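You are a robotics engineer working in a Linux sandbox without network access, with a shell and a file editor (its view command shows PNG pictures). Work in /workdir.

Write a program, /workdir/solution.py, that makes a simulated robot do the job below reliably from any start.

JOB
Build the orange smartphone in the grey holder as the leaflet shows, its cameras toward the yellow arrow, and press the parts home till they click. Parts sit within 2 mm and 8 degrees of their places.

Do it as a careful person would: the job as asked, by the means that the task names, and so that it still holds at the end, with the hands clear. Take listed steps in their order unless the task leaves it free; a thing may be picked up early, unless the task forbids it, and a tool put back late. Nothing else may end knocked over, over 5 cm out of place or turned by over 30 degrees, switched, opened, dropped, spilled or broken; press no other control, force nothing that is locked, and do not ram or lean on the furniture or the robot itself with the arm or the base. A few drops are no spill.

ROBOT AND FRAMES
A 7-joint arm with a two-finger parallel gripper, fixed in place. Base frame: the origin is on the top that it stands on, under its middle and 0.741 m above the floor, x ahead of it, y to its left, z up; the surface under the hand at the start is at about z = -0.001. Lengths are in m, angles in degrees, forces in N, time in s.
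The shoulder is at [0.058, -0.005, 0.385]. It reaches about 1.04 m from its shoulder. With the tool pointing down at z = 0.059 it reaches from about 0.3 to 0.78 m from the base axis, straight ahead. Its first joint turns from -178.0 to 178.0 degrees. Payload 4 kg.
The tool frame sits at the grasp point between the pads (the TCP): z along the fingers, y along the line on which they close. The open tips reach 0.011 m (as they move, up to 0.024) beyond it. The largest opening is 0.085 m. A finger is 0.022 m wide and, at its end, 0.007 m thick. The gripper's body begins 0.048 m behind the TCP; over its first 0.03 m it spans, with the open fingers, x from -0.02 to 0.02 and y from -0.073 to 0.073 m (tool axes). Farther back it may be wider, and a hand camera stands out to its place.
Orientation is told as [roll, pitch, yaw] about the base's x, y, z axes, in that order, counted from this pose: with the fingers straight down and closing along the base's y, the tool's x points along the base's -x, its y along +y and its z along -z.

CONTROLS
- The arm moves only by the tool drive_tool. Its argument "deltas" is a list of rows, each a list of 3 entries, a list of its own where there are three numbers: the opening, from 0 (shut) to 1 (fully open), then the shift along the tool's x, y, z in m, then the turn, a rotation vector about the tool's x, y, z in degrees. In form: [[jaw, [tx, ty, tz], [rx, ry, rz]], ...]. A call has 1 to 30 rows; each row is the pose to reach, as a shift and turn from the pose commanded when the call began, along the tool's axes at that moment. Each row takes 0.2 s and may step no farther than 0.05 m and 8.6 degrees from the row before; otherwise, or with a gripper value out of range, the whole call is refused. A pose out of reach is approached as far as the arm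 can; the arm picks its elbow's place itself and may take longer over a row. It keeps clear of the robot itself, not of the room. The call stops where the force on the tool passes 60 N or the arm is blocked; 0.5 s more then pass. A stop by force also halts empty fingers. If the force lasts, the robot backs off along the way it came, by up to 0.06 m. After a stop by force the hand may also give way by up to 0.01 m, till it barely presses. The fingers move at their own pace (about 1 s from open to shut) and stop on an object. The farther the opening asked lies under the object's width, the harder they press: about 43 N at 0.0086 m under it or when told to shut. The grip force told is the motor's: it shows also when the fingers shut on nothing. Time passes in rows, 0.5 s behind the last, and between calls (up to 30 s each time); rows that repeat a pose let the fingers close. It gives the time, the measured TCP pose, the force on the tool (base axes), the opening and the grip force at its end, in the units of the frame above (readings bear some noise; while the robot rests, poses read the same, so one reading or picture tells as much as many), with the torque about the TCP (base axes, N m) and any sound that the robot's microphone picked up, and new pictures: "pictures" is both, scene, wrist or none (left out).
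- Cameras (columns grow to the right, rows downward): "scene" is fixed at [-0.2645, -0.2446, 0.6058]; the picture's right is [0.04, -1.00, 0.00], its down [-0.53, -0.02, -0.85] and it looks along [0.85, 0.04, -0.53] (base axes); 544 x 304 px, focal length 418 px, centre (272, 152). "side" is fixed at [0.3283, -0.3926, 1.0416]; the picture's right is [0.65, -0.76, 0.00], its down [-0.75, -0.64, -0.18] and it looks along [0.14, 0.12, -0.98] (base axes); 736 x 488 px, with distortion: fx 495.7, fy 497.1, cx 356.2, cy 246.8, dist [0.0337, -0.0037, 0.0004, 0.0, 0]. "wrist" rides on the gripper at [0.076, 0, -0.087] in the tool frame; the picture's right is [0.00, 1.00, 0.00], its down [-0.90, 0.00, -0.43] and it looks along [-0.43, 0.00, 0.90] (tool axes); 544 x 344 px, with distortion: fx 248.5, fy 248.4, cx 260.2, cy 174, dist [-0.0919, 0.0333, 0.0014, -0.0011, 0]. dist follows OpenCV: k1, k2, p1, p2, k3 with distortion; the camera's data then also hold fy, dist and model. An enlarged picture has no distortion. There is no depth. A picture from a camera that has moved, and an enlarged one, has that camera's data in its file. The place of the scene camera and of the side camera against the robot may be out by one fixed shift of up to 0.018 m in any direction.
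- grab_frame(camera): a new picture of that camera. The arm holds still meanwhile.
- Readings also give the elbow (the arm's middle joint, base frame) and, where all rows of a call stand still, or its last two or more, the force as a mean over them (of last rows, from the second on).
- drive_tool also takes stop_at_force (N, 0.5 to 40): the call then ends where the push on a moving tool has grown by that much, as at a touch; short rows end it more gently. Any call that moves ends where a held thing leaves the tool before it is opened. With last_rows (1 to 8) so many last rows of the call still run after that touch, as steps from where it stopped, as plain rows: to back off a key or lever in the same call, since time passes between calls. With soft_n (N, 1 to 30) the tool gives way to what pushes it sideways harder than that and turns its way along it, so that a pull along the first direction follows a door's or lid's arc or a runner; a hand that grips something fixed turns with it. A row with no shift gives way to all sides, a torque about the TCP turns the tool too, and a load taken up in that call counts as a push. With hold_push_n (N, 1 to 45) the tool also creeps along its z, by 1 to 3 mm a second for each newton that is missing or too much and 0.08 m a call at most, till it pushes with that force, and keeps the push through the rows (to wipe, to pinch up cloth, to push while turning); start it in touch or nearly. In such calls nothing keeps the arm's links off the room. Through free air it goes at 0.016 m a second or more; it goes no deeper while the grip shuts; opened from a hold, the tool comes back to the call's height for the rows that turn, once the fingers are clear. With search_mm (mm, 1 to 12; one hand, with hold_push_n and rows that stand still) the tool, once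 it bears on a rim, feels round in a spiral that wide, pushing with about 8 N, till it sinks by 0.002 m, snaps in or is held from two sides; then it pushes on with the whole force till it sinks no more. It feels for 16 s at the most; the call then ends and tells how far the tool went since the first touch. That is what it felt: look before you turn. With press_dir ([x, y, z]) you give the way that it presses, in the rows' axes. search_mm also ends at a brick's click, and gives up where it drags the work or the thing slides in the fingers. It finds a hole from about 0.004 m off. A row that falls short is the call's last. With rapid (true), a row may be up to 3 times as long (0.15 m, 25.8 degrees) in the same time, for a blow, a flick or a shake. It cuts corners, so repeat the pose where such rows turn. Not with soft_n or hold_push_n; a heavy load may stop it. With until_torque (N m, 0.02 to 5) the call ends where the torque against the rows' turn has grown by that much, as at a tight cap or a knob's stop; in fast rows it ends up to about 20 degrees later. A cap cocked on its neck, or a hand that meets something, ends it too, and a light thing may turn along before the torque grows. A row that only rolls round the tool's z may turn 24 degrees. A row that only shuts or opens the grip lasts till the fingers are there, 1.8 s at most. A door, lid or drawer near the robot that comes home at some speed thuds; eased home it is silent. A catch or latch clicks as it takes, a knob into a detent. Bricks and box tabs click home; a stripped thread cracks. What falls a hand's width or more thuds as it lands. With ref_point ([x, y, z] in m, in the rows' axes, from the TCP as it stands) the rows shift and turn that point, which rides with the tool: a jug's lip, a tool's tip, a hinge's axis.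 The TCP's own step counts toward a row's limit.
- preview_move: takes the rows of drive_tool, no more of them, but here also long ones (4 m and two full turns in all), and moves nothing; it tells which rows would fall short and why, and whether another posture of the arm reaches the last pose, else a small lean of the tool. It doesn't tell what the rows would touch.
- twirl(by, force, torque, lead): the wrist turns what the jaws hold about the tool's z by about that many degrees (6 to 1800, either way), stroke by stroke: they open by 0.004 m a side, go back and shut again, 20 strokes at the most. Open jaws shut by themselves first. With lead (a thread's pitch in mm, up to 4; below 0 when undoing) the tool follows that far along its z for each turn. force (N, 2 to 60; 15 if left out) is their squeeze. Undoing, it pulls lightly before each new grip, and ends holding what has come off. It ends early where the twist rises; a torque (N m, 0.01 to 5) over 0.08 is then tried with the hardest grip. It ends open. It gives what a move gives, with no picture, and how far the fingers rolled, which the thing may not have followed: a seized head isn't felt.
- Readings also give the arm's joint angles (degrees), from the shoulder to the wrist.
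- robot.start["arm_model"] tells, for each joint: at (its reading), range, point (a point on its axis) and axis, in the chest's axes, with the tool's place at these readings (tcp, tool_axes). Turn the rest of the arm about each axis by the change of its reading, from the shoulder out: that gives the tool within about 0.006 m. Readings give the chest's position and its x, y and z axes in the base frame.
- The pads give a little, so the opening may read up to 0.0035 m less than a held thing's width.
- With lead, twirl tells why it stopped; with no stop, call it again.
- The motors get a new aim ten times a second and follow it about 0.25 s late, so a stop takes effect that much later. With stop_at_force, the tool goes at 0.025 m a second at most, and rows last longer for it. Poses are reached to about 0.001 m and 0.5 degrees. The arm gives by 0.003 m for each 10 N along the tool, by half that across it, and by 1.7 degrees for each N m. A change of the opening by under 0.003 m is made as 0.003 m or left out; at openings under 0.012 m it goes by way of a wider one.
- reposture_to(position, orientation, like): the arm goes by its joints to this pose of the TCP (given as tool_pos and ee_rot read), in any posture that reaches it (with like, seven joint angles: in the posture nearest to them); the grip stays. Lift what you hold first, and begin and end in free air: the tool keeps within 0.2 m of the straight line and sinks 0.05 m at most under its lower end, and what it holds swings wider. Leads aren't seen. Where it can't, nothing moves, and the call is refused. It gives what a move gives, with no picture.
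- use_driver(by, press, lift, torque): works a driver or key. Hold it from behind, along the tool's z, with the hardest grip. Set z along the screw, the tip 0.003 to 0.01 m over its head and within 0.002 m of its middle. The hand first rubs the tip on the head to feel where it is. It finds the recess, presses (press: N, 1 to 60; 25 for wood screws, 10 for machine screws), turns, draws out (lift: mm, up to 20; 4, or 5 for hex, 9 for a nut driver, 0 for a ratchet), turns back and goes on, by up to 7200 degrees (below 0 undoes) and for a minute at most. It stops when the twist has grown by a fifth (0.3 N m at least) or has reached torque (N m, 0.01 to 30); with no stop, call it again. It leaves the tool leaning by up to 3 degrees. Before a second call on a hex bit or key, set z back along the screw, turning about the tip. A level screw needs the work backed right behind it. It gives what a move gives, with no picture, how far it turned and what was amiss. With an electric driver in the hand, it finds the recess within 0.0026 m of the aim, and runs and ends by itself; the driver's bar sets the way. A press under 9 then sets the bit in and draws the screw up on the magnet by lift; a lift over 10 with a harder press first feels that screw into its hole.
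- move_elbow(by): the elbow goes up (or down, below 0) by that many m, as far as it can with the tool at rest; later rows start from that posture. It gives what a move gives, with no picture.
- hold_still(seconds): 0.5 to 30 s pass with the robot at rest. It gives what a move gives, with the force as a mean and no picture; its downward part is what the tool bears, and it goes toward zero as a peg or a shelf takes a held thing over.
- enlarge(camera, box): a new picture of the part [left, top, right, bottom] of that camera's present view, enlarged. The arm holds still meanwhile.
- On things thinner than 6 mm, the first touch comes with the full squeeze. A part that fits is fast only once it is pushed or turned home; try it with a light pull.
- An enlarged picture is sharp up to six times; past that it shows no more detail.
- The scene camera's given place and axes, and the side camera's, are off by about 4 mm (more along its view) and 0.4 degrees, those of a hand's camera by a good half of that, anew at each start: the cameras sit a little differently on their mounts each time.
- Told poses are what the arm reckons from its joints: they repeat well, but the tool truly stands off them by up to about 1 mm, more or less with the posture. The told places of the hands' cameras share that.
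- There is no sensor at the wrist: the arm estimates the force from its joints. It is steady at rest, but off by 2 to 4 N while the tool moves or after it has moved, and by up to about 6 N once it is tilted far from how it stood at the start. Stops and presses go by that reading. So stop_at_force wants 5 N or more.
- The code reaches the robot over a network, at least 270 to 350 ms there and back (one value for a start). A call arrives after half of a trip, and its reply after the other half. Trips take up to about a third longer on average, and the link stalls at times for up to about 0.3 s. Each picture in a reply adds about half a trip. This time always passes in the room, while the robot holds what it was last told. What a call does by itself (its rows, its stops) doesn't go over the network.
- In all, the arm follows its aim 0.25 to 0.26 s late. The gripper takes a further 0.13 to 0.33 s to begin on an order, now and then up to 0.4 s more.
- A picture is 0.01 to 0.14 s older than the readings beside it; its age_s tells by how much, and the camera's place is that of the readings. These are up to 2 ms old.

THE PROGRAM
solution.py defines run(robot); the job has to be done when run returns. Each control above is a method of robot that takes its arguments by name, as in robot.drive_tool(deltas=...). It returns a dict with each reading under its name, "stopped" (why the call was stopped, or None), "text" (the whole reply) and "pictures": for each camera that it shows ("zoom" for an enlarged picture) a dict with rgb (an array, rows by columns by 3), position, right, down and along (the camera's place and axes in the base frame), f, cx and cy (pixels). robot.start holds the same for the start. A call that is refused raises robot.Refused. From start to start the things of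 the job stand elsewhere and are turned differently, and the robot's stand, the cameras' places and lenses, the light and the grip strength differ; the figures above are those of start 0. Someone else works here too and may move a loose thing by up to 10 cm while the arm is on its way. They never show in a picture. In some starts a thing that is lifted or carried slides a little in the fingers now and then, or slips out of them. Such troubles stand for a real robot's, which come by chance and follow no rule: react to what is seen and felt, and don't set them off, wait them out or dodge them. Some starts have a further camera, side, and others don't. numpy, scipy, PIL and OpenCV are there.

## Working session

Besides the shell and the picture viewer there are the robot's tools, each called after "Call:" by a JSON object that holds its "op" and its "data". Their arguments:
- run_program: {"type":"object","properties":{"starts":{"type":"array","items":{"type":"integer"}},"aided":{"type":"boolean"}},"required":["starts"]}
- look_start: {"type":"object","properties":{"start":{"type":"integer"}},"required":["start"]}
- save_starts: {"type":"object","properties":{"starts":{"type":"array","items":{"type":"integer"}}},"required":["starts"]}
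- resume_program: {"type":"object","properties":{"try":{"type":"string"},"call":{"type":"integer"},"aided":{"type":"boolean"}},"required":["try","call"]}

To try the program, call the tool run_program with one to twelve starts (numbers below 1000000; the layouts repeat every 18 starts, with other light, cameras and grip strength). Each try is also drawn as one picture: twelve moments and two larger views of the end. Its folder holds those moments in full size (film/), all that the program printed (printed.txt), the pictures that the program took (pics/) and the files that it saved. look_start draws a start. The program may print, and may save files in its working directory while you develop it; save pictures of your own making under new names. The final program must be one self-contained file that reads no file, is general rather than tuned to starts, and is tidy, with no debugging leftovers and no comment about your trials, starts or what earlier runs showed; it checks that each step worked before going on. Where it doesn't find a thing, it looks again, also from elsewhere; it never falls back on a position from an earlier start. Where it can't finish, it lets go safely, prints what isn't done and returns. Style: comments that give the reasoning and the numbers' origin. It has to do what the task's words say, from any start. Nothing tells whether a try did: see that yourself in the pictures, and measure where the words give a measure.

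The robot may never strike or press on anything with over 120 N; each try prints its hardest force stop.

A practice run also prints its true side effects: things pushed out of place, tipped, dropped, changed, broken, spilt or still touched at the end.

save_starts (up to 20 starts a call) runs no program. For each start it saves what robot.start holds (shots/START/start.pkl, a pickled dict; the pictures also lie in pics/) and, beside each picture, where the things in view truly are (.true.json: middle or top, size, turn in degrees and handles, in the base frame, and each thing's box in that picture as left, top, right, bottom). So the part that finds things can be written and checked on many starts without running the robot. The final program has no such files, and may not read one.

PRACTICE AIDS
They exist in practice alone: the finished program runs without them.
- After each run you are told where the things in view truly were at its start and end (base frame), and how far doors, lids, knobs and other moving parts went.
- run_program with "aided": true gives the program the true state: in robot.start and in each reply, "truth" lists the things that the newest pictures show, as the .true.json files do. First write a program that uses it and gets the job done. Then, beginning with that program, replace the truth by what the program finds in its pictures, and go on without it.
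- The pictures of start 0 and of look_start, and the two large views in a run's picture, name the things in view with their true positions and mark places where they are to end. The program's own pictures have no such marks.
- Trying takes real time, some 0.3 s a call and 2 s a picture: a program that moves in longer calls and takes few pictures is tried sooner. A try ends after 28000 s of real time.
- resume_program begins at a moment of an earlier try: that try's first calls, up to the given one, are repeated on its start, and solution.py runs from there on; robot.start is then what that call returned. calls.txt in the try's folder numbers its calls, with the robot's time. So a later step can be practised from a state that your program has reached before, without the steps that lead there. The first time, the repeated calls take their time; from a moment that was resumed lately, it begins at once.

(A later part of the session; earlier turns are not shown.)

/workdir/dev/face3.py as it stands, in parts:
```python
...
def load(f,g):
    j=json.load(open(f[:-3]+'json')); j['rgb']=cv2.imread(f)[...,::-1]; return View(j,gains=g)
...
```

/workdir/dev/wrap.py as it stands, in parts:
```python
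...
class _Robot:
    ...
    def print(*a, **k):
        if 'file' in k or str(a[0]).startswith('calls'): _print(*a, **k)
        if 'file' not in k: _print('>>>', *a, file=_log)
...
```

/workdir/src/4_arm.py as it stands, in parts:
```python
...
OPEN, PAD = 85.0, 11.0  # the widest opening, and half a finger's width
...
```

View /tmp/m.png

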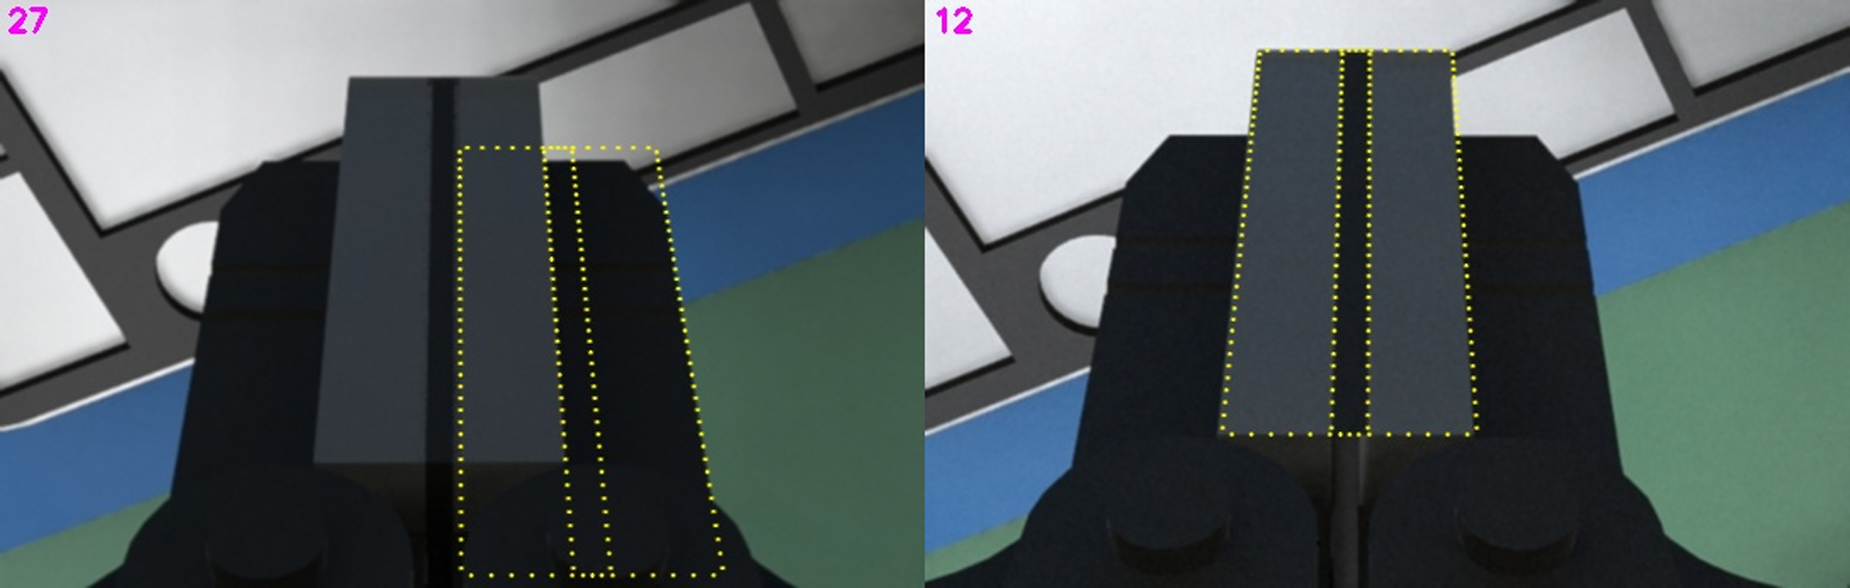

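```bash
cd /workdir; wc -l src/*.py; cat dev/build.sh; grep -n "FINGERS" src/*.py; sed -n '/def prepare/,/^    def [a-z_]*(self/p' src/6_job.py; sed -n '/def lay_aside/,/^    def recover/p' src/6_job.py
```

```text
    67 src/1_geometry.py
   236 src/2_kit.py
   301 src/3_vision.py
   235 src/4_arm.py
   350 src/5_bench.py
   675 src/6_job.py
  1864 total
#!/bin/bash
# build.sh final | dev [extra.py]
cd /workdir
if [ "$1" = final ]; then cat src/*.py > solution.py; else cat src/*.py $2 dev/wrap.py > solution.py; fi
python3 -m py_compile solution.py && wc -l solution.py
src/2_kit.py:195:FINGERS = Model("fingers", 0, 2, [Face(SLATE, 11.2, 33.8, 0), Face(BLACK, 1.6, 33.8, 0)])
src/6_job.py:113:        view = arm.look(carry(arm.T @ sides, FINGERS.corners(8)))
src/6_job.py:115:        sightings = spot(view, FINGERS, arm.T @ sides, 8, 0, (4, 4, 4, 0.01, 0.01, 0.01))
src/6_job.py:119:        fingers = max(sightings, key=lambda s: s.score * likeness(view, FINGERS, s.T) ** 4)
    def prepare(self):
        """Finds the work, the true place of the hand's camera, and the holder's height."""
        arm, bench = self.arm, self.bench
        bench.find_holder()
        bench.survey([FRAME])
        if FRAME not in self.at:
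            bench.search(FRAME)
        # The shut fingers stand out against the frame, and show where the camera sits on the hand.
        self.travel(arm.within_reach(arm.upright(*self.at[FRAME][:2, 3], bench.table + CARRY)))
        sides = np.array([[0, 0, 1, PAD], [1, 0, 0, 0], [0, 1, 0, 3.6], [0, 0, 0, 1.0]])
        view = arm.look(carry(arm.T @ sides, FINGERS.corners(8)))
        view.boxes = []
        sightings = spot(view, FINGERS, arm.T @ sides, 8, 0, (4, 4, 4, 0.01, 0.01, 0.01))
        if not sightings:
            raise Trouble("the camera does not make out the fingers")
        # The seam between the pads narrows with the grip's strength, so colours count for more than edges here.
        fingers = max(sightings, key=lambda s: s.score * likeness(view, FINGERS, s.T) ** 4)
        arm.mount = pose(sides[:3, 3] - (inv(arm.T) @ fingers.T)[:3, 3]) @ arm.mount
        # The fingers are too small to tell the camera's distance well. The frame tells it, once it is touched.
        bench.examine(FRAME)
        T = self.at[FRAME]
        height = T[2, 3] + self.feel(level(*carry(T, (0, 0, FLOOR + fingertip(0))), yaw_of(arm.T)) @ DOWN, 4)
        arm.rise(12)
        bench.examine(FRAME)
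        ray = sides[:3, 3] - arm.mount[:3, 3]
        arm.mount = pose(ray / ray[2] * (self.at[FRAME][2, 3] - height)) @ arm.mount
        self.at[HOLDER][2, 3] += self.feel(arm.upright(*carry(self.at[HOLDER], (0, 0, BED + fingertip(0)))), 12)
        bench.table = self.at[HOLDER][2, 3]
        arm.move(arm.within_reach(raised(arm.T, 110) @ level(-30)))
        sightings = spot(arm.look(), HOLDER, self.at[HOLDER], 20, 10, FLAT)
        if not sightings or sightings[0].score < 0.4:
            raise Trouble("the holder is not where it seemed")
        self.at[HOLDER] = flattened(sightings[0].T)
        bench.survey([step.part for step in STEPS[1:]])
        if NARROW_BRACKET in self.at:  # an empty stand hardly shows; on the mat, the wide bracket's is 48 mm from this one's
            bench.note_stand(WIDE_BRACKET, self.at[NARROW_BRACKET] @ level(y=-48), bench.table + MAT + STAND)

    def grips(self, part, leans):
    def lay_aside(self):
        """Lays the held part on bare table, where the hand can take it again as it likes."""
        arm, bench, hold, part = self.arm, self.bench, self.hold, self.hold.part
        turning = hold.release == OVER[1]
        hand = pose(turn=(0, next(self.tosses) if turning and part.size.max() < 30 else hold.release, 0)) @ DOWN
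        corners = carry(hand @ hold.T, bench.shape(part).corners())
        body = np.vstack([carry(inv(hold.grip.T), hold.grip.points), HULL + (0, 0, 3)])
        extent = np.ptp(corners, axis=0)
        # It topples from its lowest edge, and then takes up more room on that side.
        fall = np.hypot(extent[0], extent[2]) - extent[0]
        way = np.sign(corners[:, 0].mean() - corners[corners[:, 2].argmin(), 0])
        hand = level(*-corners.mean(0)[:2] - (way * fall / 2, 0), -min(*corners[:, 2], *carry(hand, body)[:, 2])) @ hand
        half = (extent + (fall, 0, 0)) / 2 + (12 if part.size.max() > 80 else 22)
        footprint = lattice(np.eye(4), 7, 1 / 7).reshape(-1, 3) * half
        still_overturned = bench.shape(part) is part.overturned[0] and not turning

        def fits(place):
            return (self.reaches(place @ hand) and bench.bare(carry(place, footprint)).all()
                    and (-26 < hold.release < 46 or bench.roomy(place @ hand, None))
                    and (not still_overturned or self.can_turn_over(place)))

        points = carry(self.at[HOLDER], [(x, y, 0) for x in range(-300, 401, 15) for y in range(-300, 141, 15)])
        places = [arm.upright(*point, twist) @ DOWN for point in points[bench.bare(points)]
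                  if arm.leeway(raised(arm.upright(*point), 25)) > 25 for twist in range(-125, 126, 25)]
        places.sort(key=lambda place: apart(place, arm.T) + 2 * abs(arm.twist(place @ DOWN) - arm.twist(arm.T)))
        places = list(itertools.islice(filter(fits, places), 40))
        if not places:
            raise Trouble(f"there is no room to lay the {part.name} down")
        place = min(places, key=lambda place: bench.doubts(place @ hand))
        arm.travel(raised(place @ hand, 14), bench.table + CARRY + fall)
        arm.touch(14 if turning else 24)  # the camera is not to touch
        rolled = arm.opening < hold.grip.width - 2
        self.let_go()
        if rolled or abs(hold.release - hold.grip.lean) > 40 or tilt_of(self.at[part]) > 5:
            bench.note(part, part, place)  # it has toppled, and how is left to the next look
            bench.fallen.add(part)

    def locate(self, base, view):
        """Measures the thing that a part goes onto. What is built on it helps, though each part may sit a little off."""
        if base is HOLDER:  # which is screwed down
            return
        base = FRAME if base is MAIN_BOARD else base  # too little of the board shows beside a shield
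        on_it = [step for step in STEPS if step.part in self.at and step.base in (base, MAIN_BOARD) and step.part is not base]
        things = [base] + [step.part for step in on_it if step in self.built and base is FRAME]
        views = [view.behind([step.part.box(self.at[step.part], 0.6) for step in on_it if step.part is not thing])
                 for thing in things]
        seats = [inv(self.at[base]) @ self.at[thing] for thing in things]

        def measure(guess):
            def sights(x):
                moves = [level(dx, dy, 0, yaw) for dx, dy, yaw in x.reshape(-1, 3)]
                return [(view, thing, guess @ moves[0] @ seat @ move)
                        for view, thing, seat, move in zip(views, things, seats, [np.eye(4)] + moves[1:])]

            x, shares = adjust(sights, [1, 1, 1] + [0.12, 0.12, 0.6] * (len(things) - 1), reaches([view], guess, 1.2))
            return sum(np.square(shares)), sights(x)[0][2]

        # The frame has 1.5 mm of play in the holder, and a fit may stick on the wrong one of two near edges.
        # Beside a held part, too little of the plain cover shows to choose between fits.
        shifts = [(0, 0)] + [(1, 1), (1, -1), (-1, 1), (-1, -1)] * (base is FRAME or not self.hold)
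        score, T = max((measure(self.at[base] @ level(*shift)) for shift in shifts),
                       key=lambda result: result[0] * 0.8 ** apart(result[1], self.at[base]))
        if score < 0.1:
            raise Trouble(f"the {base.name} is not where it was")
        self.at[base] = T
        for step in self.built:
            if step.part not in (base, FRAME):
                self.at[step.part] = self.seat(step)

    def place(self, step):
        arm, hold, part = self.arm, self.hold, step.part

        def aim():
            there = raised(self.seat(step), step.hover)
            fingers = carry(there @ inv(hold.T) @ inv(hold.grip.T), hold.grip.points)
            return raised(there, max(self.bench.overlap(fingers, part) + 0.35, 0))

        hidden = part is COVER  # it hides the frame, which is therefore measured from beside it
        self.travel(arm.within_reach(raised(aim(), 7) @ inv(hold.T) @ level(0, 75 * hidden, -20 * hidden)))
        if hidden:
            view = arm.look(carry(self.at[step.base], step.base.corners(3)))
            self.locate(step.base, view.behind([part.box(arm.T @ hold.T, 1)]))
            # The cover also has to pass the holder's corner blocks, so its turn is split between the two.
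            self.at[FRAME] = self.at[FRAME] @ level(yaw=yaw_of(inv(self.at[FRAME]) @ self.at[HOLDER]) / 2)
            arm.move(raised(aim(), 7) @ inv(hold.T))
        for k in range(10):
            view = arm.look(carry(aim(), part.corners(24)))
            self.check_hold(view)
            if not hidden:
                self.locate(step.base, view.behind([part.box(arm.T @ hold.T, 1)]))
            # The seats leave 0.3 mm all round, and the bevels a little more.
            miss = abs(carry(inv(aim()) @ arm.T @ hold.T, part.corners()) - part.corners()).max(0)
            if arm.bears() or k and miss[:2].max() < 0.22 + 0.02 * k and miss[2] < 0.6 + 0.1 * k:
                break
            goal, corners = aim() @ inv(hold.T), carry(hold.T, part.corners())
            arm.jog(goal, corners, (0.13, 0.13, 0.35), lift=4.5)
            arm.settle(goal, corners, (0.3, 0.3, 0.35), lift=4.5)
        if step.sink:
            arm.touch(step.sink)
        self.let_go()

    def look_down_on(self, thing, T):
        """A picture from almost straight above; the larger the thing, the farther up and aside the fingers go."""
        arm, size = self.arm, thing.size.max()
        arm.jaw = 0
        over = level(*T[:2, 3], self.bench.table + CARRY + 0.55 * max(size - 25, 0), yaw_of(arm.T)) @ DOWN
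        if tilt_of(arm.T) > 15 or abs(arm.twist(over)) > 165 or apart(arm.T, over) > 150:
            over = arm.upright(*over[:3, 3], np.clip(arm.twist(arm.T), -120, 120))
        self.travel(arm.within_reach(over @ level(-45)))
        return arm.look(carry(T, thing.corners(max(20 - size / 8, 5))))

    def inspect(self, step):
        """Measures a part near its seat; returns how far off its middle and its worst corner are, and how far it is turned."""
        part, seat = step.part, raised(self.seat(step), max(step.proud, 0.5))
        self.at[part] = seat
        for again in (False, True):
            view = self.bench.examine(part) if again else self.look_down_on(part, seat)
            sightings = spot(view, part, seat, 10, 25, AFAR if part is SENSOR else FLAT)  # its bevel may or may not show
            sightings = [s for s in sightings[:1] if part is not SENSOR or shows_face(view, part, s.T)]
            if sightings and sightings[0].score > (SURE if again else LIKELY):
                break
        else:
            self.bench.fallen.add(part)
            raise Trouble(f"the {part.name} does not lie flat and face up at its seat")
        self.bench.note(part, part, view.slide(flattened(sightings[0].T), seat[2, 3]))
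        if part is not COVER:
            self.locate(step.base, view)
        miss = inv(self.seat(step)) @ self.at[part]
        corner = abs(carry(miss, part.corners()) - part.corners())[:, :2].max()
        return norm(miss[:2, 3]), corner, abs(yaw_of(miss)) * bool(part.folds)

    def put_finger_on(self, part, T, turns=90, along=7.0, across=0.0):
        """Touches a part that lies at about T; returns how much higher it truly lies.

        To keep clear of other things, the pads may stand so far off its middle, `along` and `across` their width.
        """
        arm, top = self.arm, FLOOR if part is FRAME else part.height
        stances = [(shift, 0) for shift in np.linspace(-along, along, 2 * int(along / 3) + 1)] + [(0, 20), (0, 40)]
        grips = [Grip(0, level(yaw=yaw) @ level(y=y), *stance, top, top)
                 for yaw in range(0, 360, turns) for y in {0, across, -across} for stance in stances]
        hand = T @ min(grips, key=lambda g: (
            999 * (not self.reaches(T @ g.T)) + 5 * max(self.bench.overlap(carry(T, g.points), part) + 1.9, 0) + g.lean
            + abs(g.shift) / 20 + norm(g.origin[:2, 3]) / 10 + abs(arm.twist(T @ g.T) - arm.twist(arm.T)) / 200)).T
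        return self.feel(hand, 3)

    def nudge(self, step, wiggle):
        """Drags a part to its seat under a fingertip."""
        arm, T, seat = self.arm, self.at[step.part], self.seat(step)
        # The cover is too long to turn with a finger on its middle; it is taken by the end that is farther off.
        ends = [level(y=y * (step.part is COVER)) for y in (-45, 45)]
        misses = [apart(T @ end, seat @ end) for end in ends]
        self.put_finger_on(step.part, T @ ends[np.argmax(misses)] if max(misses) > 1.5 * apart(T, seat) else T)
        start = raised(arm.T, -BEAR)
        end = raised(seat, T[2, 3] - seat[2, 3]) @ inv(T) @ start
        circle = [level(0.9 * np.cos(t), 0.9 * np.sin(t)) @ end for t in np.repeat(np.linspace(0, 2 * np.pi, 7), 2)]
        arm.drive([start, start] + line(start, end, 0.7, 2)[:22] + [end], rest=1)
        if wiggle:
            arm.drive(circle + [end])
        arm.rise(12)

    def press(self, step, clicks):
        """Presses a part with the shut fingers; returns whether it is home. `clicks` were heard before its own."""
        arm, part, seat = self.arm, step.part, self.seat(step)
        proud = self.put_finger_on(part, raised(seat, 1.4)) + 1.4
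        start, sent, clicked = arm.T, np.zeros(3), False
        if part is FRAME and abs(proud) < 1:
            self.at[FRAME][2, 3] = seat[2, 3] + proud
        # A catch needs up to 45 N, and clicks half way in, so one more step follows. A loose part is only made sure of.
        with contextlib.suppress(Trouble):  # the robot's force limit may end the press early
            while not clicked and arm.force[2] < (52 if step.proud else 12) and sent[2] > -38:
                clicked = arm.clicks > clicks
                # The joints give so that the tips drift sideways as they press; each step takes that back.
                move = np.append(start[:2, 3] - arm.T[:2, 3] + arm.force[:2] / 8, -3 if arm.force[2] < 40 else -2)
                arm.drive([pose(move) @ arm.T], rest=1)
                sent += move
        relieved = pose(-sent) @ arm.T
        arm.drive(line(arm.T, relieved, 8) + [raised(relieved, 8)])
        return arm.clicks > clicks or proud < 0.6

    def may_drag(self, step, way):
        """Whether a part may be dragged that far to its seat, or had better be lifted."""
        if step.part in (MAIN_BOARD, BATTERY):  # as it slid off a loose neighbour's edge, it would flip that over
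            rim = carry(self.at[step.part], step.part.faces[0].outline(2)[:, :3])
            others = set(self.at) - {other.part for other in self.built if other not in self.clicked and other.part in POCKETS}
            return self.bench.vacant(rim, -0.6, *others).all() or self.plan(step) is None
        return step.part is not GLASS or way < 2.5  # the glass's edge would catch on its seat's

    def seat_part(self, step):
        """Gets a part that lies at its seat home."""
        arm, clicks, play, misses = self.arm, self.arm.clicks, 1.0 * (step.part is FRAME), []
        while True:
            middle, corner, askew = self.inspect(step)
            lined_up = middle < 0.8 + play and corner < 1.0 + play and askew < 5  # a catch would also take it 9 degrees askew
            if (lined_up or arm.clicks > clicks) and self.press(step, clicks):
                break
            stuck = len(misses) > 3 or len(misses) > 1 and middle > max(1.5, 0.8 * misses[-2])
            if stuck or not self.may_drag(step, middle):
                self.bench.fallen.add(step.part)
                raise Trouble(f"the {step.part.name} does not go home as it lies")
            self.nudge(step, wiggle=bool(misses) or middle < 0.8)
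            misses.append(middle)
        self.built.append(step)
        if arm.clicks > clicks:
            self.clicked.append(step)
            self.at[step.part] = self.seat(step)

    def loose(self):
        """The steps whose parts lie open in their pockets, without a catch."""
        return [step for step in STEPS[:0:-1] if step in self.built and step not in self.clicked
                and step.part in POCKETS and not self.bench.covered(step.part)]

    def audit(self):
        """Parts without a catch may have been jolted out of their pockets; any that look so are seated again."""
        def score(step, view):
            seat = self.seat(step)
            return max([s.score for s in spot(view, step.part, seat, 3, 6, FLAT) if apart(s.T, seat) < 1.2], default=0)

        # A part that leans on its pocket's wall may look right from above, so before the cover goes on all are felt.
        doubtful = self.loose() * all(step in self.built for step in STEPS if COVER not in (step.part, step.base))
        for _ in range(4 * bool(self.loose())):  # seating one may jolt another
            for step in doubtful:
                self.built.remove(step)
                self.seat_part(step)
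            view = self.look_down_on(FRAME, self.at[FRAME])
            self.locate(FRAME, view)
            # In the wide picture an empty pocket may pass for a steel part.
            doubtful = [step for step in self.loose() if score(step, view) < CERTAIN
                        and score(step, self.arm.look(carry(self.seat(step), step.part.corners(16)))) < LIKELY]
            if not doubtful:
                return

    def lies_at_seat(self, step):
        miss = inv(self.seat(step)) @ self.at[step.part]
        return norm(miss[:2, 3]) < 9 and abs(yaw_of(miss)) < 25 and step.part not in self.bench.fallen

    def fit_part(self, step):
        if step.part not in self.at:
            self.bench.search(step.part)
        if not self.lies_at_seat(step):
            again = self.on_holder(step.part)
            self.pick(step)
            if not self.hold.direct:
                self.lay_aside()
                if again:  # a loose part may have been in its way
                    self.audit()
                return
            self.place(step)
        self.seat_part(step)
        self.audit()

    def recover(self):
```

```bash
cd /workdir; sed -n '/    def recover/,$p' src/6_job.py; grep -n "shade" src/*.py; grep -n "^SLATE\|SLATE" src/2_kit.py | head -5; sed -n '/^def likeness/,/^def /p' src/3_vision.py; ls -t dev/*.py | head -5; cat $(ls -t dev/*.py | head -1)
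```

```text
    def recover(self):
        """Gets the hand empty and clear after a step that went wrong."""
        arm, hold = self.arm, self.hold
        if hold and hold.part in self.at:
            self.hold = None
            arm.grip(hold.grip.width + 2 * PLAY)
        elif hold and not arm.holds():
            self.hold = None
            self.bench.lose(hold.part, arm.T @ hold.T)
        arm.move(arm.within_reach(self.above(arm.T)))
        if self.hold:
            self.lay_aside()

    def attempt(self, action, *arguments):
        """Returns whether an action went through; if not, the hand is left clear for the next one."""
        try:
            if self.hold:
                self.recover()
            action(*arguments)
            return True
        except Trouble as trouble:
            print(trouble)
        with contextlib.suppress(Trouble):
            self.recover()
        return False

    def build(self):
        if not any(self.attempt(self.prepare) for _ in range(3)):
            raise Trouble("the work could not be made out")
        tries = {step: [] for step in STEPS}  # how long each one took
        while len(self.built) < len(STEPS):
            step, begun = next(step for step in STEPS if step not in self.built), self.arm.time
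            # Each go at turning a part over may take three tries, and a search of the whole table takes some 400 s.
            if len(tries[step]) >= 30 or sum(tries[step]) > 3000:
                raise Trouble(f"the {step.part.name} does not go in")
            self.attempt(self.fit_part, step)
            tries[step].append(self.arm.time - begun)

    def withdraw(self):
        """Sets down whatever is still in the hand, and takes the hand away."""
        arm = self.arm
        if self.hold:
            arm.touch(arm.T[2, 3] - self.bench.table)
            self.let_go()
        arm.move(arm.within_reach(raised(arm.T, max(200 - arm.T[2, 3], 0))))


def run(robot):
    job = Job(robot)
    for stage in (job.build, job.withdraw):
        try:
            stage()
        except Trouble as trouble:
            print(f"Stopping: {trouble}.")
    missing = [step.part.name for step in STEPS if step not in job.built]
    print(f"Not fitted: {', '.join(missing)}." if missing else "The phone is built.")
src/3_vision.py:20:    shade = 0.7  # how much darker than its model a thing may look, on a log scale
src/3_vision.py:186:    gain = np.clip(np.average(light - light0, weights=weight), -view.shade, 0.6)  # from shade to glare
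src/6_job.py:342:        planned, view.shade = inv(hold.grip.T), 1.4  # little light gets between the fingers
5:STEEL, WHITE, BLACK, SLATE = (150, 150, 148), (185, 185, 180), (45, 45, 48), (100, 103, 112)
142:    Face(BLACK, 19, 15, 3.9, 1.5, near=0.5), Face(SLATE, 14, 10, 4.2, 2)])
161:    Face(BLACK, 53.2, 21, 4.6, near=3.8), Face(SLATE, 40, 14, 4.8)], legs=3.6)
166:    disc(BLACK, 10, 7.1, x=-18, y=51)], behind=SLATE)  # all else is less orange
185:    Face(SLATE, 101, 174, PLATE, 6, near=0), Face(BLACK, 45, 134, BED, near=PLATE),
def likeness(view, model, T):
    """How well the colours inside the outline agree with the model's, from 0 to 1."""
    points, index = model.patches
    points = carry(T, points)
    seen = view.shows(points)
    if seen.mean() < 0.25:
        return 0.0
    index = index[seen]
    tint, light = hue(view.sample(view.pixels(points[seen])[None])[0])
    tint0, light0 = hue(model.blurred(round(1.2 * view.grain(T[:3, 3]), 1))[seen])
    # Glare washes a strong colour out, though not to grey unless the picture is all but white there.
    palest = np.where(light > np.log(215), 0.25, 0.55)
    tint0 *= np.minimum(np.maximum(norm(tint, axis=1), palest) / np.maximum(norm(tint0, axis=1), palest), 1)[:, None]
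    weight = 1 / np.sqrt(np.bincount(index)[index])
    gain = np.clip(np.average(light - light0, weights=weight), -view.shade, 0.6)  # from shade to glare
    uneven = (light - light0 - gain) / (0.55 if len(model.faces) > 1 else 0.3)  # unlike faces shine differently
    miss = (norm(tint - tint0, axis=1) / (0.25 + 0.3 * norm(tint0, axis=1))) ** 4 + uneven ** 4
    return np.average(1 / (1 + miss), weights=weight)


@dataclass
class Sighting:
    score: float
    T: np.ndarray
    shape: Model

    def seen_in(self, view):
        """The score, less the share of the thing that is out of sight."""
        return self.score * view.shows(carry(self.T, self.shape.patches[0])).mean()


def lattice(T, n, cell, z=0.0):
dev/x18.py
dev/face5.py
dev/face4.py
dev/face3.py
dev/face2.py

# ---- experiment: knock the sensor (and sometimes the glass) off its stand without telling the bench
_fp_x = Job.fit_part; _done_x = set()
def _fp_x2(s, step):
    if step.part is SENSOR and step not in _done_x and SENSOR in s.at:
        _done_x.add(step); arm = s.arm; r = np.random.default_rng()
        P = arm.within_reach(arm.upright(*s.at[SENSOR][:2, 3], s.bench.table + MAT + STAND + 1.0 + fingertip(0), r.uniform(-100, 100)))
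        sg = r.choice([-1, 1]); arm.jaw = 0
        s.travel(P @ level(y=-sg * 18))
        arm.drive(line(arm.T, P @ level(y=-sg * 1), r.choice([2, 5, 9])))
        arm.rise(40)
    return _fp_x(s, step)
Job.fit_part = _fp_x2
```

```bash
cd /workdir; ls -t /tmp/*.py 2>/dev/null | head -3; cat $(ls -t /tmp/*.py | head -1); sed -n '/^class View/,/^def /p' src/3_vision.py | head -70; sed -n '/    def bare/,/^    def /p' src/5_bench.py; grep -n "overview" src/5_bench.py src/6_job.py; grep "RES survey" runs/098_start164/log.txt | cut -c1-300
```

```text
/tmp/e.py
/tmp/S.py
/tmp/t.py
exec(open('dev/sub.py').read())
sub('src/6_job.py',
'''        # The frame has 1.5 mm of play in the holder, and a fit may stick on the wrong one of two near edges.
        score, T = max((measure(self.at[base] @ level(*shift)) for shift in ((0, 0), (1, 1), (1, -1), (-1, 1), (-1, -1))),
''',
'''        # The frame has 1.5 mm of play in the holder, and a fit may stick on the wrong one of two near edges.
        # Beside a held part, too little of the plain cover shows to choose between fits.
        shifts = [(0, 0)] + [(1, 1), (1, -1), (-1, 1), (-1, -1)] * (base is FRAME or not self.hold)
        score, T = max((measure(self.at[base] @ level(*shift)) for shift in shifts),
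''',
'''        view = self.look_down_on(FRAME, self.at[FRAME])
        self.locate(FRAME, view)
        loose = [step for step in STEPS[:0:-1]
                 if step in self.built and step not in self.clicked and not self.bench.covered(step.part)]
        # A part that leans on its pocket's wall may look right from above, so before the cover goes on all are felt.
        if any(step not in self.built for step in STEPS if COVER not in (step.part, step.base)):
            # In the wide picture an empty pocket may pass for a steel part.
            loose = [step for step in loose if score(step, view) < CERTAIN
                     and score(step, self.arm.look(carry(self.seat(step), step.part.corners(16)))) < LIKELY]
        for step in loose:
            self.built.remove(step)
            self.seat_part(step)
''',
'''        # A part that leans on its pocket's wall may look right from above, so before the cover goes on all are felt.
        doubtful = self.loose() * all(step in self.built for step in STEPS if COVER not in (step.part, step.base))
        for _ in range(4 * bool(self.loose())):  # seating one may jolt another
            for step in doubtful:
                self.built.remove(step)
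                self.seat_part(step)
            view = self.look_down_on(FRAME, self.at[FRAME])
            self.locate(FRAME, view)
            # In the wide picture an empty pocket may pass for a steel part.
            doubtful = [step for step in self.loose() if score(step, view) < CERTAIN
                        and score(step, self.arm.look(carry(self.seat(step), step.part.corners(16)))) < LIKELY]
            if not doubtful:
                return
''',
'''    def audit(self):
''',
'''    def loose(self):
        """The steps whose parts lie open in their pockets, without a catch."""
        return [step for step in STEPS[:0:-1] if step in self.built and step not in self.clicked
                and step.part in POCKETS and not self.bench.covered(step.part)]

    def audit(self):
''')
sub('src/6_job.py',
'''        ground = points[:, 2].min() + bench.overlap(points, part)
        start = raised(T @ grip.T, max(ground - points[:, 2].min(), 0) + 4)
        arm.jaw = grip.width + 2 * PLAY
        arm.follow(line(arm.T, raised(start, grip.side + 4)) + [raised(start, grip.side + 2), raised(start, grip.side - 1), start])
        # The camera is vague about heights, so the open fingers feel for the ground, unless another part is there.
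        felt = bench.vacant(points, 0, part, HOLDER).all() and arm.touch(STAND + 14)
''',
'''        ground = points[:, 2].min() + bench.overlap(points, part)
        uncovering = part is COVER and self.on_holder(part)
        if uncovering:  # the frame, which is just as wide, is to stay behind and be looked into
            ground, hold.direct = max(ground, self.at[FRAME][2, 3] + RIM), False
        start = raised(T @ grip.T, max(ground - points[:, 2].min(), 0) + 4)
        arm.jaw = grip.width + 2 * PLAY
        over = raised(start, grip.side)
        arm.follow(line(arm.T, raised(over, 4)) + [raised(over, 2), raised(over, -1), start])
        # The camera is vague about heights, so the open fingers feel for the ground, unless another part is there.
        felt = not uncovering and bench.vacant(points, 0, part, HOLDER).all() and arm.touch(STAND + 14)
''',
'''    def travel(self, goal):
''',
'''    def on_holder(self, part):
        return apart(self.at[part], self.at[HOLDER]) < 70 and self.at[part][2, 3] > self.bench.table + BED - 2

    def travel(self, goal):
''',
'''            self.pick(step)
            if not self.hold.direct:
                self.lay_aside()
                return
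            self.place(step)
        self.seat_part(step)
        if step.base in (FRAME, MAIN_BOARD) and step.part is not COVER:
            self.audit()
''',
'''            again = self.on_holder(step.part)
            self.pick(step)
            if not self.hold.direct:
                self.lay_aside()
                if again:  # a loose part may have been in its way
                    self.audit()
                return
            self.place(step)
        self.seat_part(step)
        self.audit()
''',
'''            if stuck or step.part is GLASS and middle > 2.5:  # dragged so far, its edge would catch on its seat's
''',
'''            if stuck or not self.may_drag(step, middle):
''',
'''    def seat_part(self, step):
''',
'''    def may_drag(self, step, way):
        """Whether a part may be dragged that far to its seat, or had better be lifted."""
        if step.part in (MAIN_BOARD, BATTERY):  # as it slid off a loose neighbour's edge, it would flip that over
            rim = carry(self.at[step.part], step.part.faces[0].outline(2)[:, :3])
            others = set(self.at) - {other.part for other in self.built if other not in self.clicked and other.part in POCKETS}
            return self.bench.vacant(rim, -0.6, *others).all() or self.plan(step) is None
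        return step.part is not GLASS or way < 2.5  # the glass's edge would catch on its seat's

    def seat_part(self, step):
''')
sub('src/5_bench.py',
'''                        score = sighting.score * self.credit(part, sighting.shape, P) * (1 - apart(P, near) / 2000)
''',
'''                        score = sighting.score * self.credit(part, sighting.shape, P) * (1 - apart(P, near) / 2000)
                        if apart(P, near) > 150 and self.seen_against(P[None, :3, 3], LOW)[-1, 0] < 0:
                            score *= 0.6  # it may be a drawing on a leaflet that stands in the line of sight
''',
'''            arm.move(arm.within_reach(pose(flattened(here)[:3, :2] @ (ahead, aside)) @ here))
''',
'''            steps = itertools.product((ahead, 0), (aside, -aside))
            arm.move(min((arm.within_reach(pose(flattened(here)[:3, :2] @ step) @ here) for step in steps), key=self.doubts))
''')
class View:
    """An undistorted picture, its camera's pose, and boxes (pose, low, high) that hide things in it."""
    shade = 0.7  # how much darker than its model a thing may look, on a log scale

    def __init__(self, picture, T=None, boxes=(), gains=1.0):
        rgb, self.f = np.ascontiguousarray(picture["rgb"]), picture["f"]
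        self.centre = np.array([picture["cx"], picture["cy"]]) - 0.5
        if picture.get("dist") is not None:
            K = np.array([[self.f, 0, self.centre[0]], [0, self.f, self.centre[1]], [0, 0, 1]])
            lens = K.copy()
            lens[1, 1] = picture.get("fy", self.f)
            rgb = cv2.undistort(rgb, lens, np.array(picture["dist"], float), None, K)
        self.rgb = cv2.GaussianBlur((rgb * gains).astype(np.float32), (0, 0), 0.7)
        self.shape = np.array(rgb.shape[1::-1])
        self.T = told_pose(picture) if T is None else T
        self.boxes = list(boxes)

    def behind(self, boxes):
        """The same view with more things in the way."""
        view = copy.copy(self)
        view.boxes = self.boxes + boxes
        return view

    def pixels(self, points):
        q = (points - self.T[:3, 3]) @ self.T[:3, :3]
        return self.centre + self.f * q[..., :2] / np.maximum(q[..., 2:], 1)

    def sample(self, pixels):
        return cv2.remap(self.rgb, np.clip(pixels, -9, 9999).astype(np.float32), None, cv2.INTER_CUBIC,
                         borderMode=cv2.BORDER_REPLICATE)

    def slide(self, T, z):
        """Moves a pose along the line of sight to the height z."""
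        ray = T[:3, 3] - self.T[:3, 3]
        return pose(ray * (z - T[2, 3]) / ray[2]) @ T

    def grain(self, point):
        """The size of a pixel at a point."""
        return max((point - self.T[:3, 3]) @ self.T[:3, 2], 1) / self.f

    def shows(self, points):
        pixels = self.pixels(points)
        seen = ((pixels > 3) & (pixels < self.shape - 4)).all(-1)
        for T, low, high in self.boxes:
            eye = carry(inv(T), self.T[:3, 3])
            ray = carry(inv(T), points) - eye + 1e-9
            a, b = (low - eye) / ray, (high - eye) / ray
            enter, leave = np.minimum(a, b).max(-1), np.maximum(a, b).min(-1)
            seen &= (enter > leave) | (enter > 1) | (leave < 0)
        return seen


def edges_of(model, T, eye):
    def bare(self, points, but=None):
        return (self.seen_against(points, BARE).sum(0) > 0) & ~self.on_mat(points) & self.vacant(points, 3, but)

    def doubts(self, T):
src/5_bench.py:47:        self.overviews = []  # (wide view, its masks)
src/5_bench.py:107:        self.overviews.append((view, masks))
src/5_bench.py:331:        for view, masks in self.overviews:
   # RES survey 5 missing [] cpu 2
   # RES survey 49 missing [] cpu 9
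```

```bash
cd /workdir; sed -n '325,345p' src/5_bench.py; sed -n '/    def travel/,/^    def prepare/p;/    def above/,/^    def /p;/    def let_go/,/^    def /p' src/6_job.py | head -80
cat src/*.py > /tmp/S.py
cat > /tmp/f.py <<'E'
import sys, pickle, glob, re, time
sys.path.insert(0,'/tmp')
from S import *
import S
sides = np.array([[0, 0, 1, PAD], [1, 0, 0, 0], [0, 1, 0, 3.6], [0, 0, 0, 1.0]])
d = pickle.load(open('runs/098_start165/v/27.pkl','rb'))
print({k:(v if k!='rgb' else v.shape) for k,v in d.items() if k!='boxes'})
E
python3 /tmp/f.py; grep -n -i "fingers" runs/098_start165/log.txt | head -3; grep -n -B3 -i "fingers" runs/098_start165/log.txt | head -8 | cut -c1-250; grep -n "mount" src/4_arm.py; sed -n '/    def look/,/^    def /p' src/4_arm.py
```

```text
        return np.all([(abs(carry(inv(flattened(T)), points)[..., :2]) > self.shape(thing).size / 2 + margin).any(-1)
                       for thing, T in self.at.items() if thing not in but], 0)

    def seen_against(self, points, layer):
        """For each wide view, 1 where it shows a point against that layer, -1 against anything else, 0 if not at all."""
        votes = []
        for view, masks in self.overviews:
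            column, row = np.moveaxis(np.clip(view.pixels(points), 0, view.shape - 1).round().astype(int), -1, 0)
            votes.append(view.shows(points) * (2 * masks[layer][row, column].astype(int) - 1))
        return np.array(votes)

    def bare(self, points, but=None):
        return (self.seen_against(points, BARE).sum(0) > 0) & ~self.on_mat(points) & self.vacant(points, 3, but)

    def doubts(self, T):
        """How many points of the hand would be where the camera has not seen through to the table."""
        return (self.seen_against(carry(T, HULL), LOW).max(0) < 1).sum()

    def roomy(self, T, but):
        """Whether a hand that leans far has only low things under it, and only flooring where it comes close."""
        points = carry(T, np.vstack([HULL, WRIST]))
    def travel(self, goal):
        self.arm.travel(goal, self.bench.table + CARRY)

    def above(self, T):
    def above(self, T):
        return raised(T, max(self.bench.table + CARRY - T[2, 3], 12))
        return raised(T, max(self.bench.table + CARRY - T[2, 3], 12))


    def reaches(self, T):
    def reaches(self, T):
        """Whether the arm gets to a pose and above it, short of the wrist's stops at 175 and 117 degrees."""
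        arm, above = self.arm, self.above(T)
        return min(arm.leeway(T), arm.leeway(above)) > 4 and abs(arm.twist(T)) < 168 and arm.bend(above) < 105

    def feel(self, hand, doubt):
        """Touches down with the shut fingers within `doubt` of a pose of the hand; returns how much higher that was."""
        arm = self.arm
        arm.jaw = 0
        self.travel(raised(hand, doubt + 2))
        if not arm.touch(2 * doubt + 8):
            raise Trouble("there is nothing under the fingers")
        return arm.T[2, 3] - hand[2, 3]

    def prepare(self):
    def let_go(self):
        arm, hold = self.arm, self.hold
        self.at[hold.part], self.hold = arm.T @ hold.T, None
        arm.grip(hold.grip.width + 2 * PLAY - 1)
        # A part that is tipped topples toward the hand, which therefore backs off along the fingers.
        back = hold.grip.side + 9 + hold.part.size.max() / 2 * (tilt_of(arm.T) > 45)
        arm.drive(line(arm.T, arm.T @ level(z=-back) if tilt_of(arm.T) > 45 else raised(arm.T, back), 10))

    def can_turn_over(self, T):
{'f': 1243.1, 'centre': array([269.6, -65.6]), 'rgb': (346, 544, 3), 'shape': array([544, 346]), 'T': array([[ 6.29711534e-01, -7.01395189e-01, -3.33928394e-01,
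         3.70538453e+02],
       [-7.76819911e-01, -5.70642661e-01, -2.66303921e-01,
         2.51877481e+02],
       [-3.76949836e-03,  4.27096877e-01, -9.04198014e-01,
         1.54730607e+02],
       [ 0.00000000e+00,  0.00000000e+00,  0.00000000e+00,
         1.00000000e+00]]), 'n': 27, 'tool': array([[ 7.77144778e-01,  6.29318866e-01, -1.93874251e-03,
         3.12800000e+02],
       [ 6.29319433e-01, -7.77129558e-01,  5.16746382e-03,
         2.05200000e+02],
       [ 1.74532837e-03, -5.23595586e-03, -9.99984769e-01,
         6.66000000e+01],
       [ 0.00000000e+00,  0.00000000e+00,  0.00000000e+00,
         1.00000000e+00]]), 'truth': {}}
29:   # spot fingers 27 [(0.34, '[323.48, 206.86, 68.82, 20.43, 89.9]'), (0.28, '[314.0, 216.3, 67.13, 20.61, 89.9]')] 0.0s
103:>>> the fingers missed the frame
121:>>> the fingers missed the frame
26-   # RES survey 25 missing [] cpu 6
27-26 drive<follow<travel<travel<prepare<_prep2 16  t 40.6 [312.8, 205.2, 66.6] [-0.3, 0.1, -141.0] F [0.3, -1.9, 1.2] o 0.0 26.0 [40, 44, 2, 130, -14, 6, 14]  
28-27 look<_look2<prepare<_prep2<attempt<<genexpr><build {'box': [207, 187, 314, 255]}
29:   # spot fingers 27 [(0.34, '[323.48, 206.86, 68.82, 20.43, 89.9]'), (0.28, '[314.0, 216.3, 67.13, 20.61, 89.9]')] 0.0s
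--
100-82 drive<jog<settle<pick<fit_part<_fp_x2 6  t 137.6 [312.2, 214.2, 20.5] [-0.2, 0.1, -26.2] F [1.0, -0.4, 1.5] o 64.0 0.7   
101-83 drive<grip<pick<fit_part<_fp_x2<_fp2 1  t 139.2 [311.7, 213.4, 20.7] [-0.5, 0.1, -26.2] F [0.1, -2.8, 3.1] o 61.6 2.4   
102-84 drive<grip<pick<fit_part<_fp_x2<_fp2 1  t 140.6 [309.9, 209.9, 22.4] [-1.1, 0.2, -26.3] F [-2.1, -7.3, 7.6] o 51.9 5.9   
36:        self.mount, self.gains = inv(self.T) @ told_pose(self.lens), white_balance(self.lens["rgb"])
225:        camera, size = self.T @ self.mount, np.array(self.lens["rgb"].shape[1::-1])
    def look(self, points=None):
        """A picture of the given points, as large as it gets, or of the whole view."""
        camera, size = self.T @ self.mount, np.array(self.lens["rgb"].shape[1::-1])
        low, high = np.zeros(2), size
        if points is not None:
            q = carry(inv(camera), points)
            pixels = (self.lens["cx"], self.lens["cy"]) + self.lens["f"] * q[:, :2] / np.maximum(q[:, 2:], 1)
            low, high = np.clip([pixels.min(0), pixels.max(0)], 0, size)
        extent = size * max(((high - low) / size).max(), 1 / 6)
        corner = np.clip((low + high - extent) / 2, 0, size - extent)
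        reply = self.robot.enlarge(camera="wrist", box=[int(v) for v in (*corner, *(corner + extent))])
        return View(reply["pictures"]["zoom"], camera, self.fingers(), self.gains)
```

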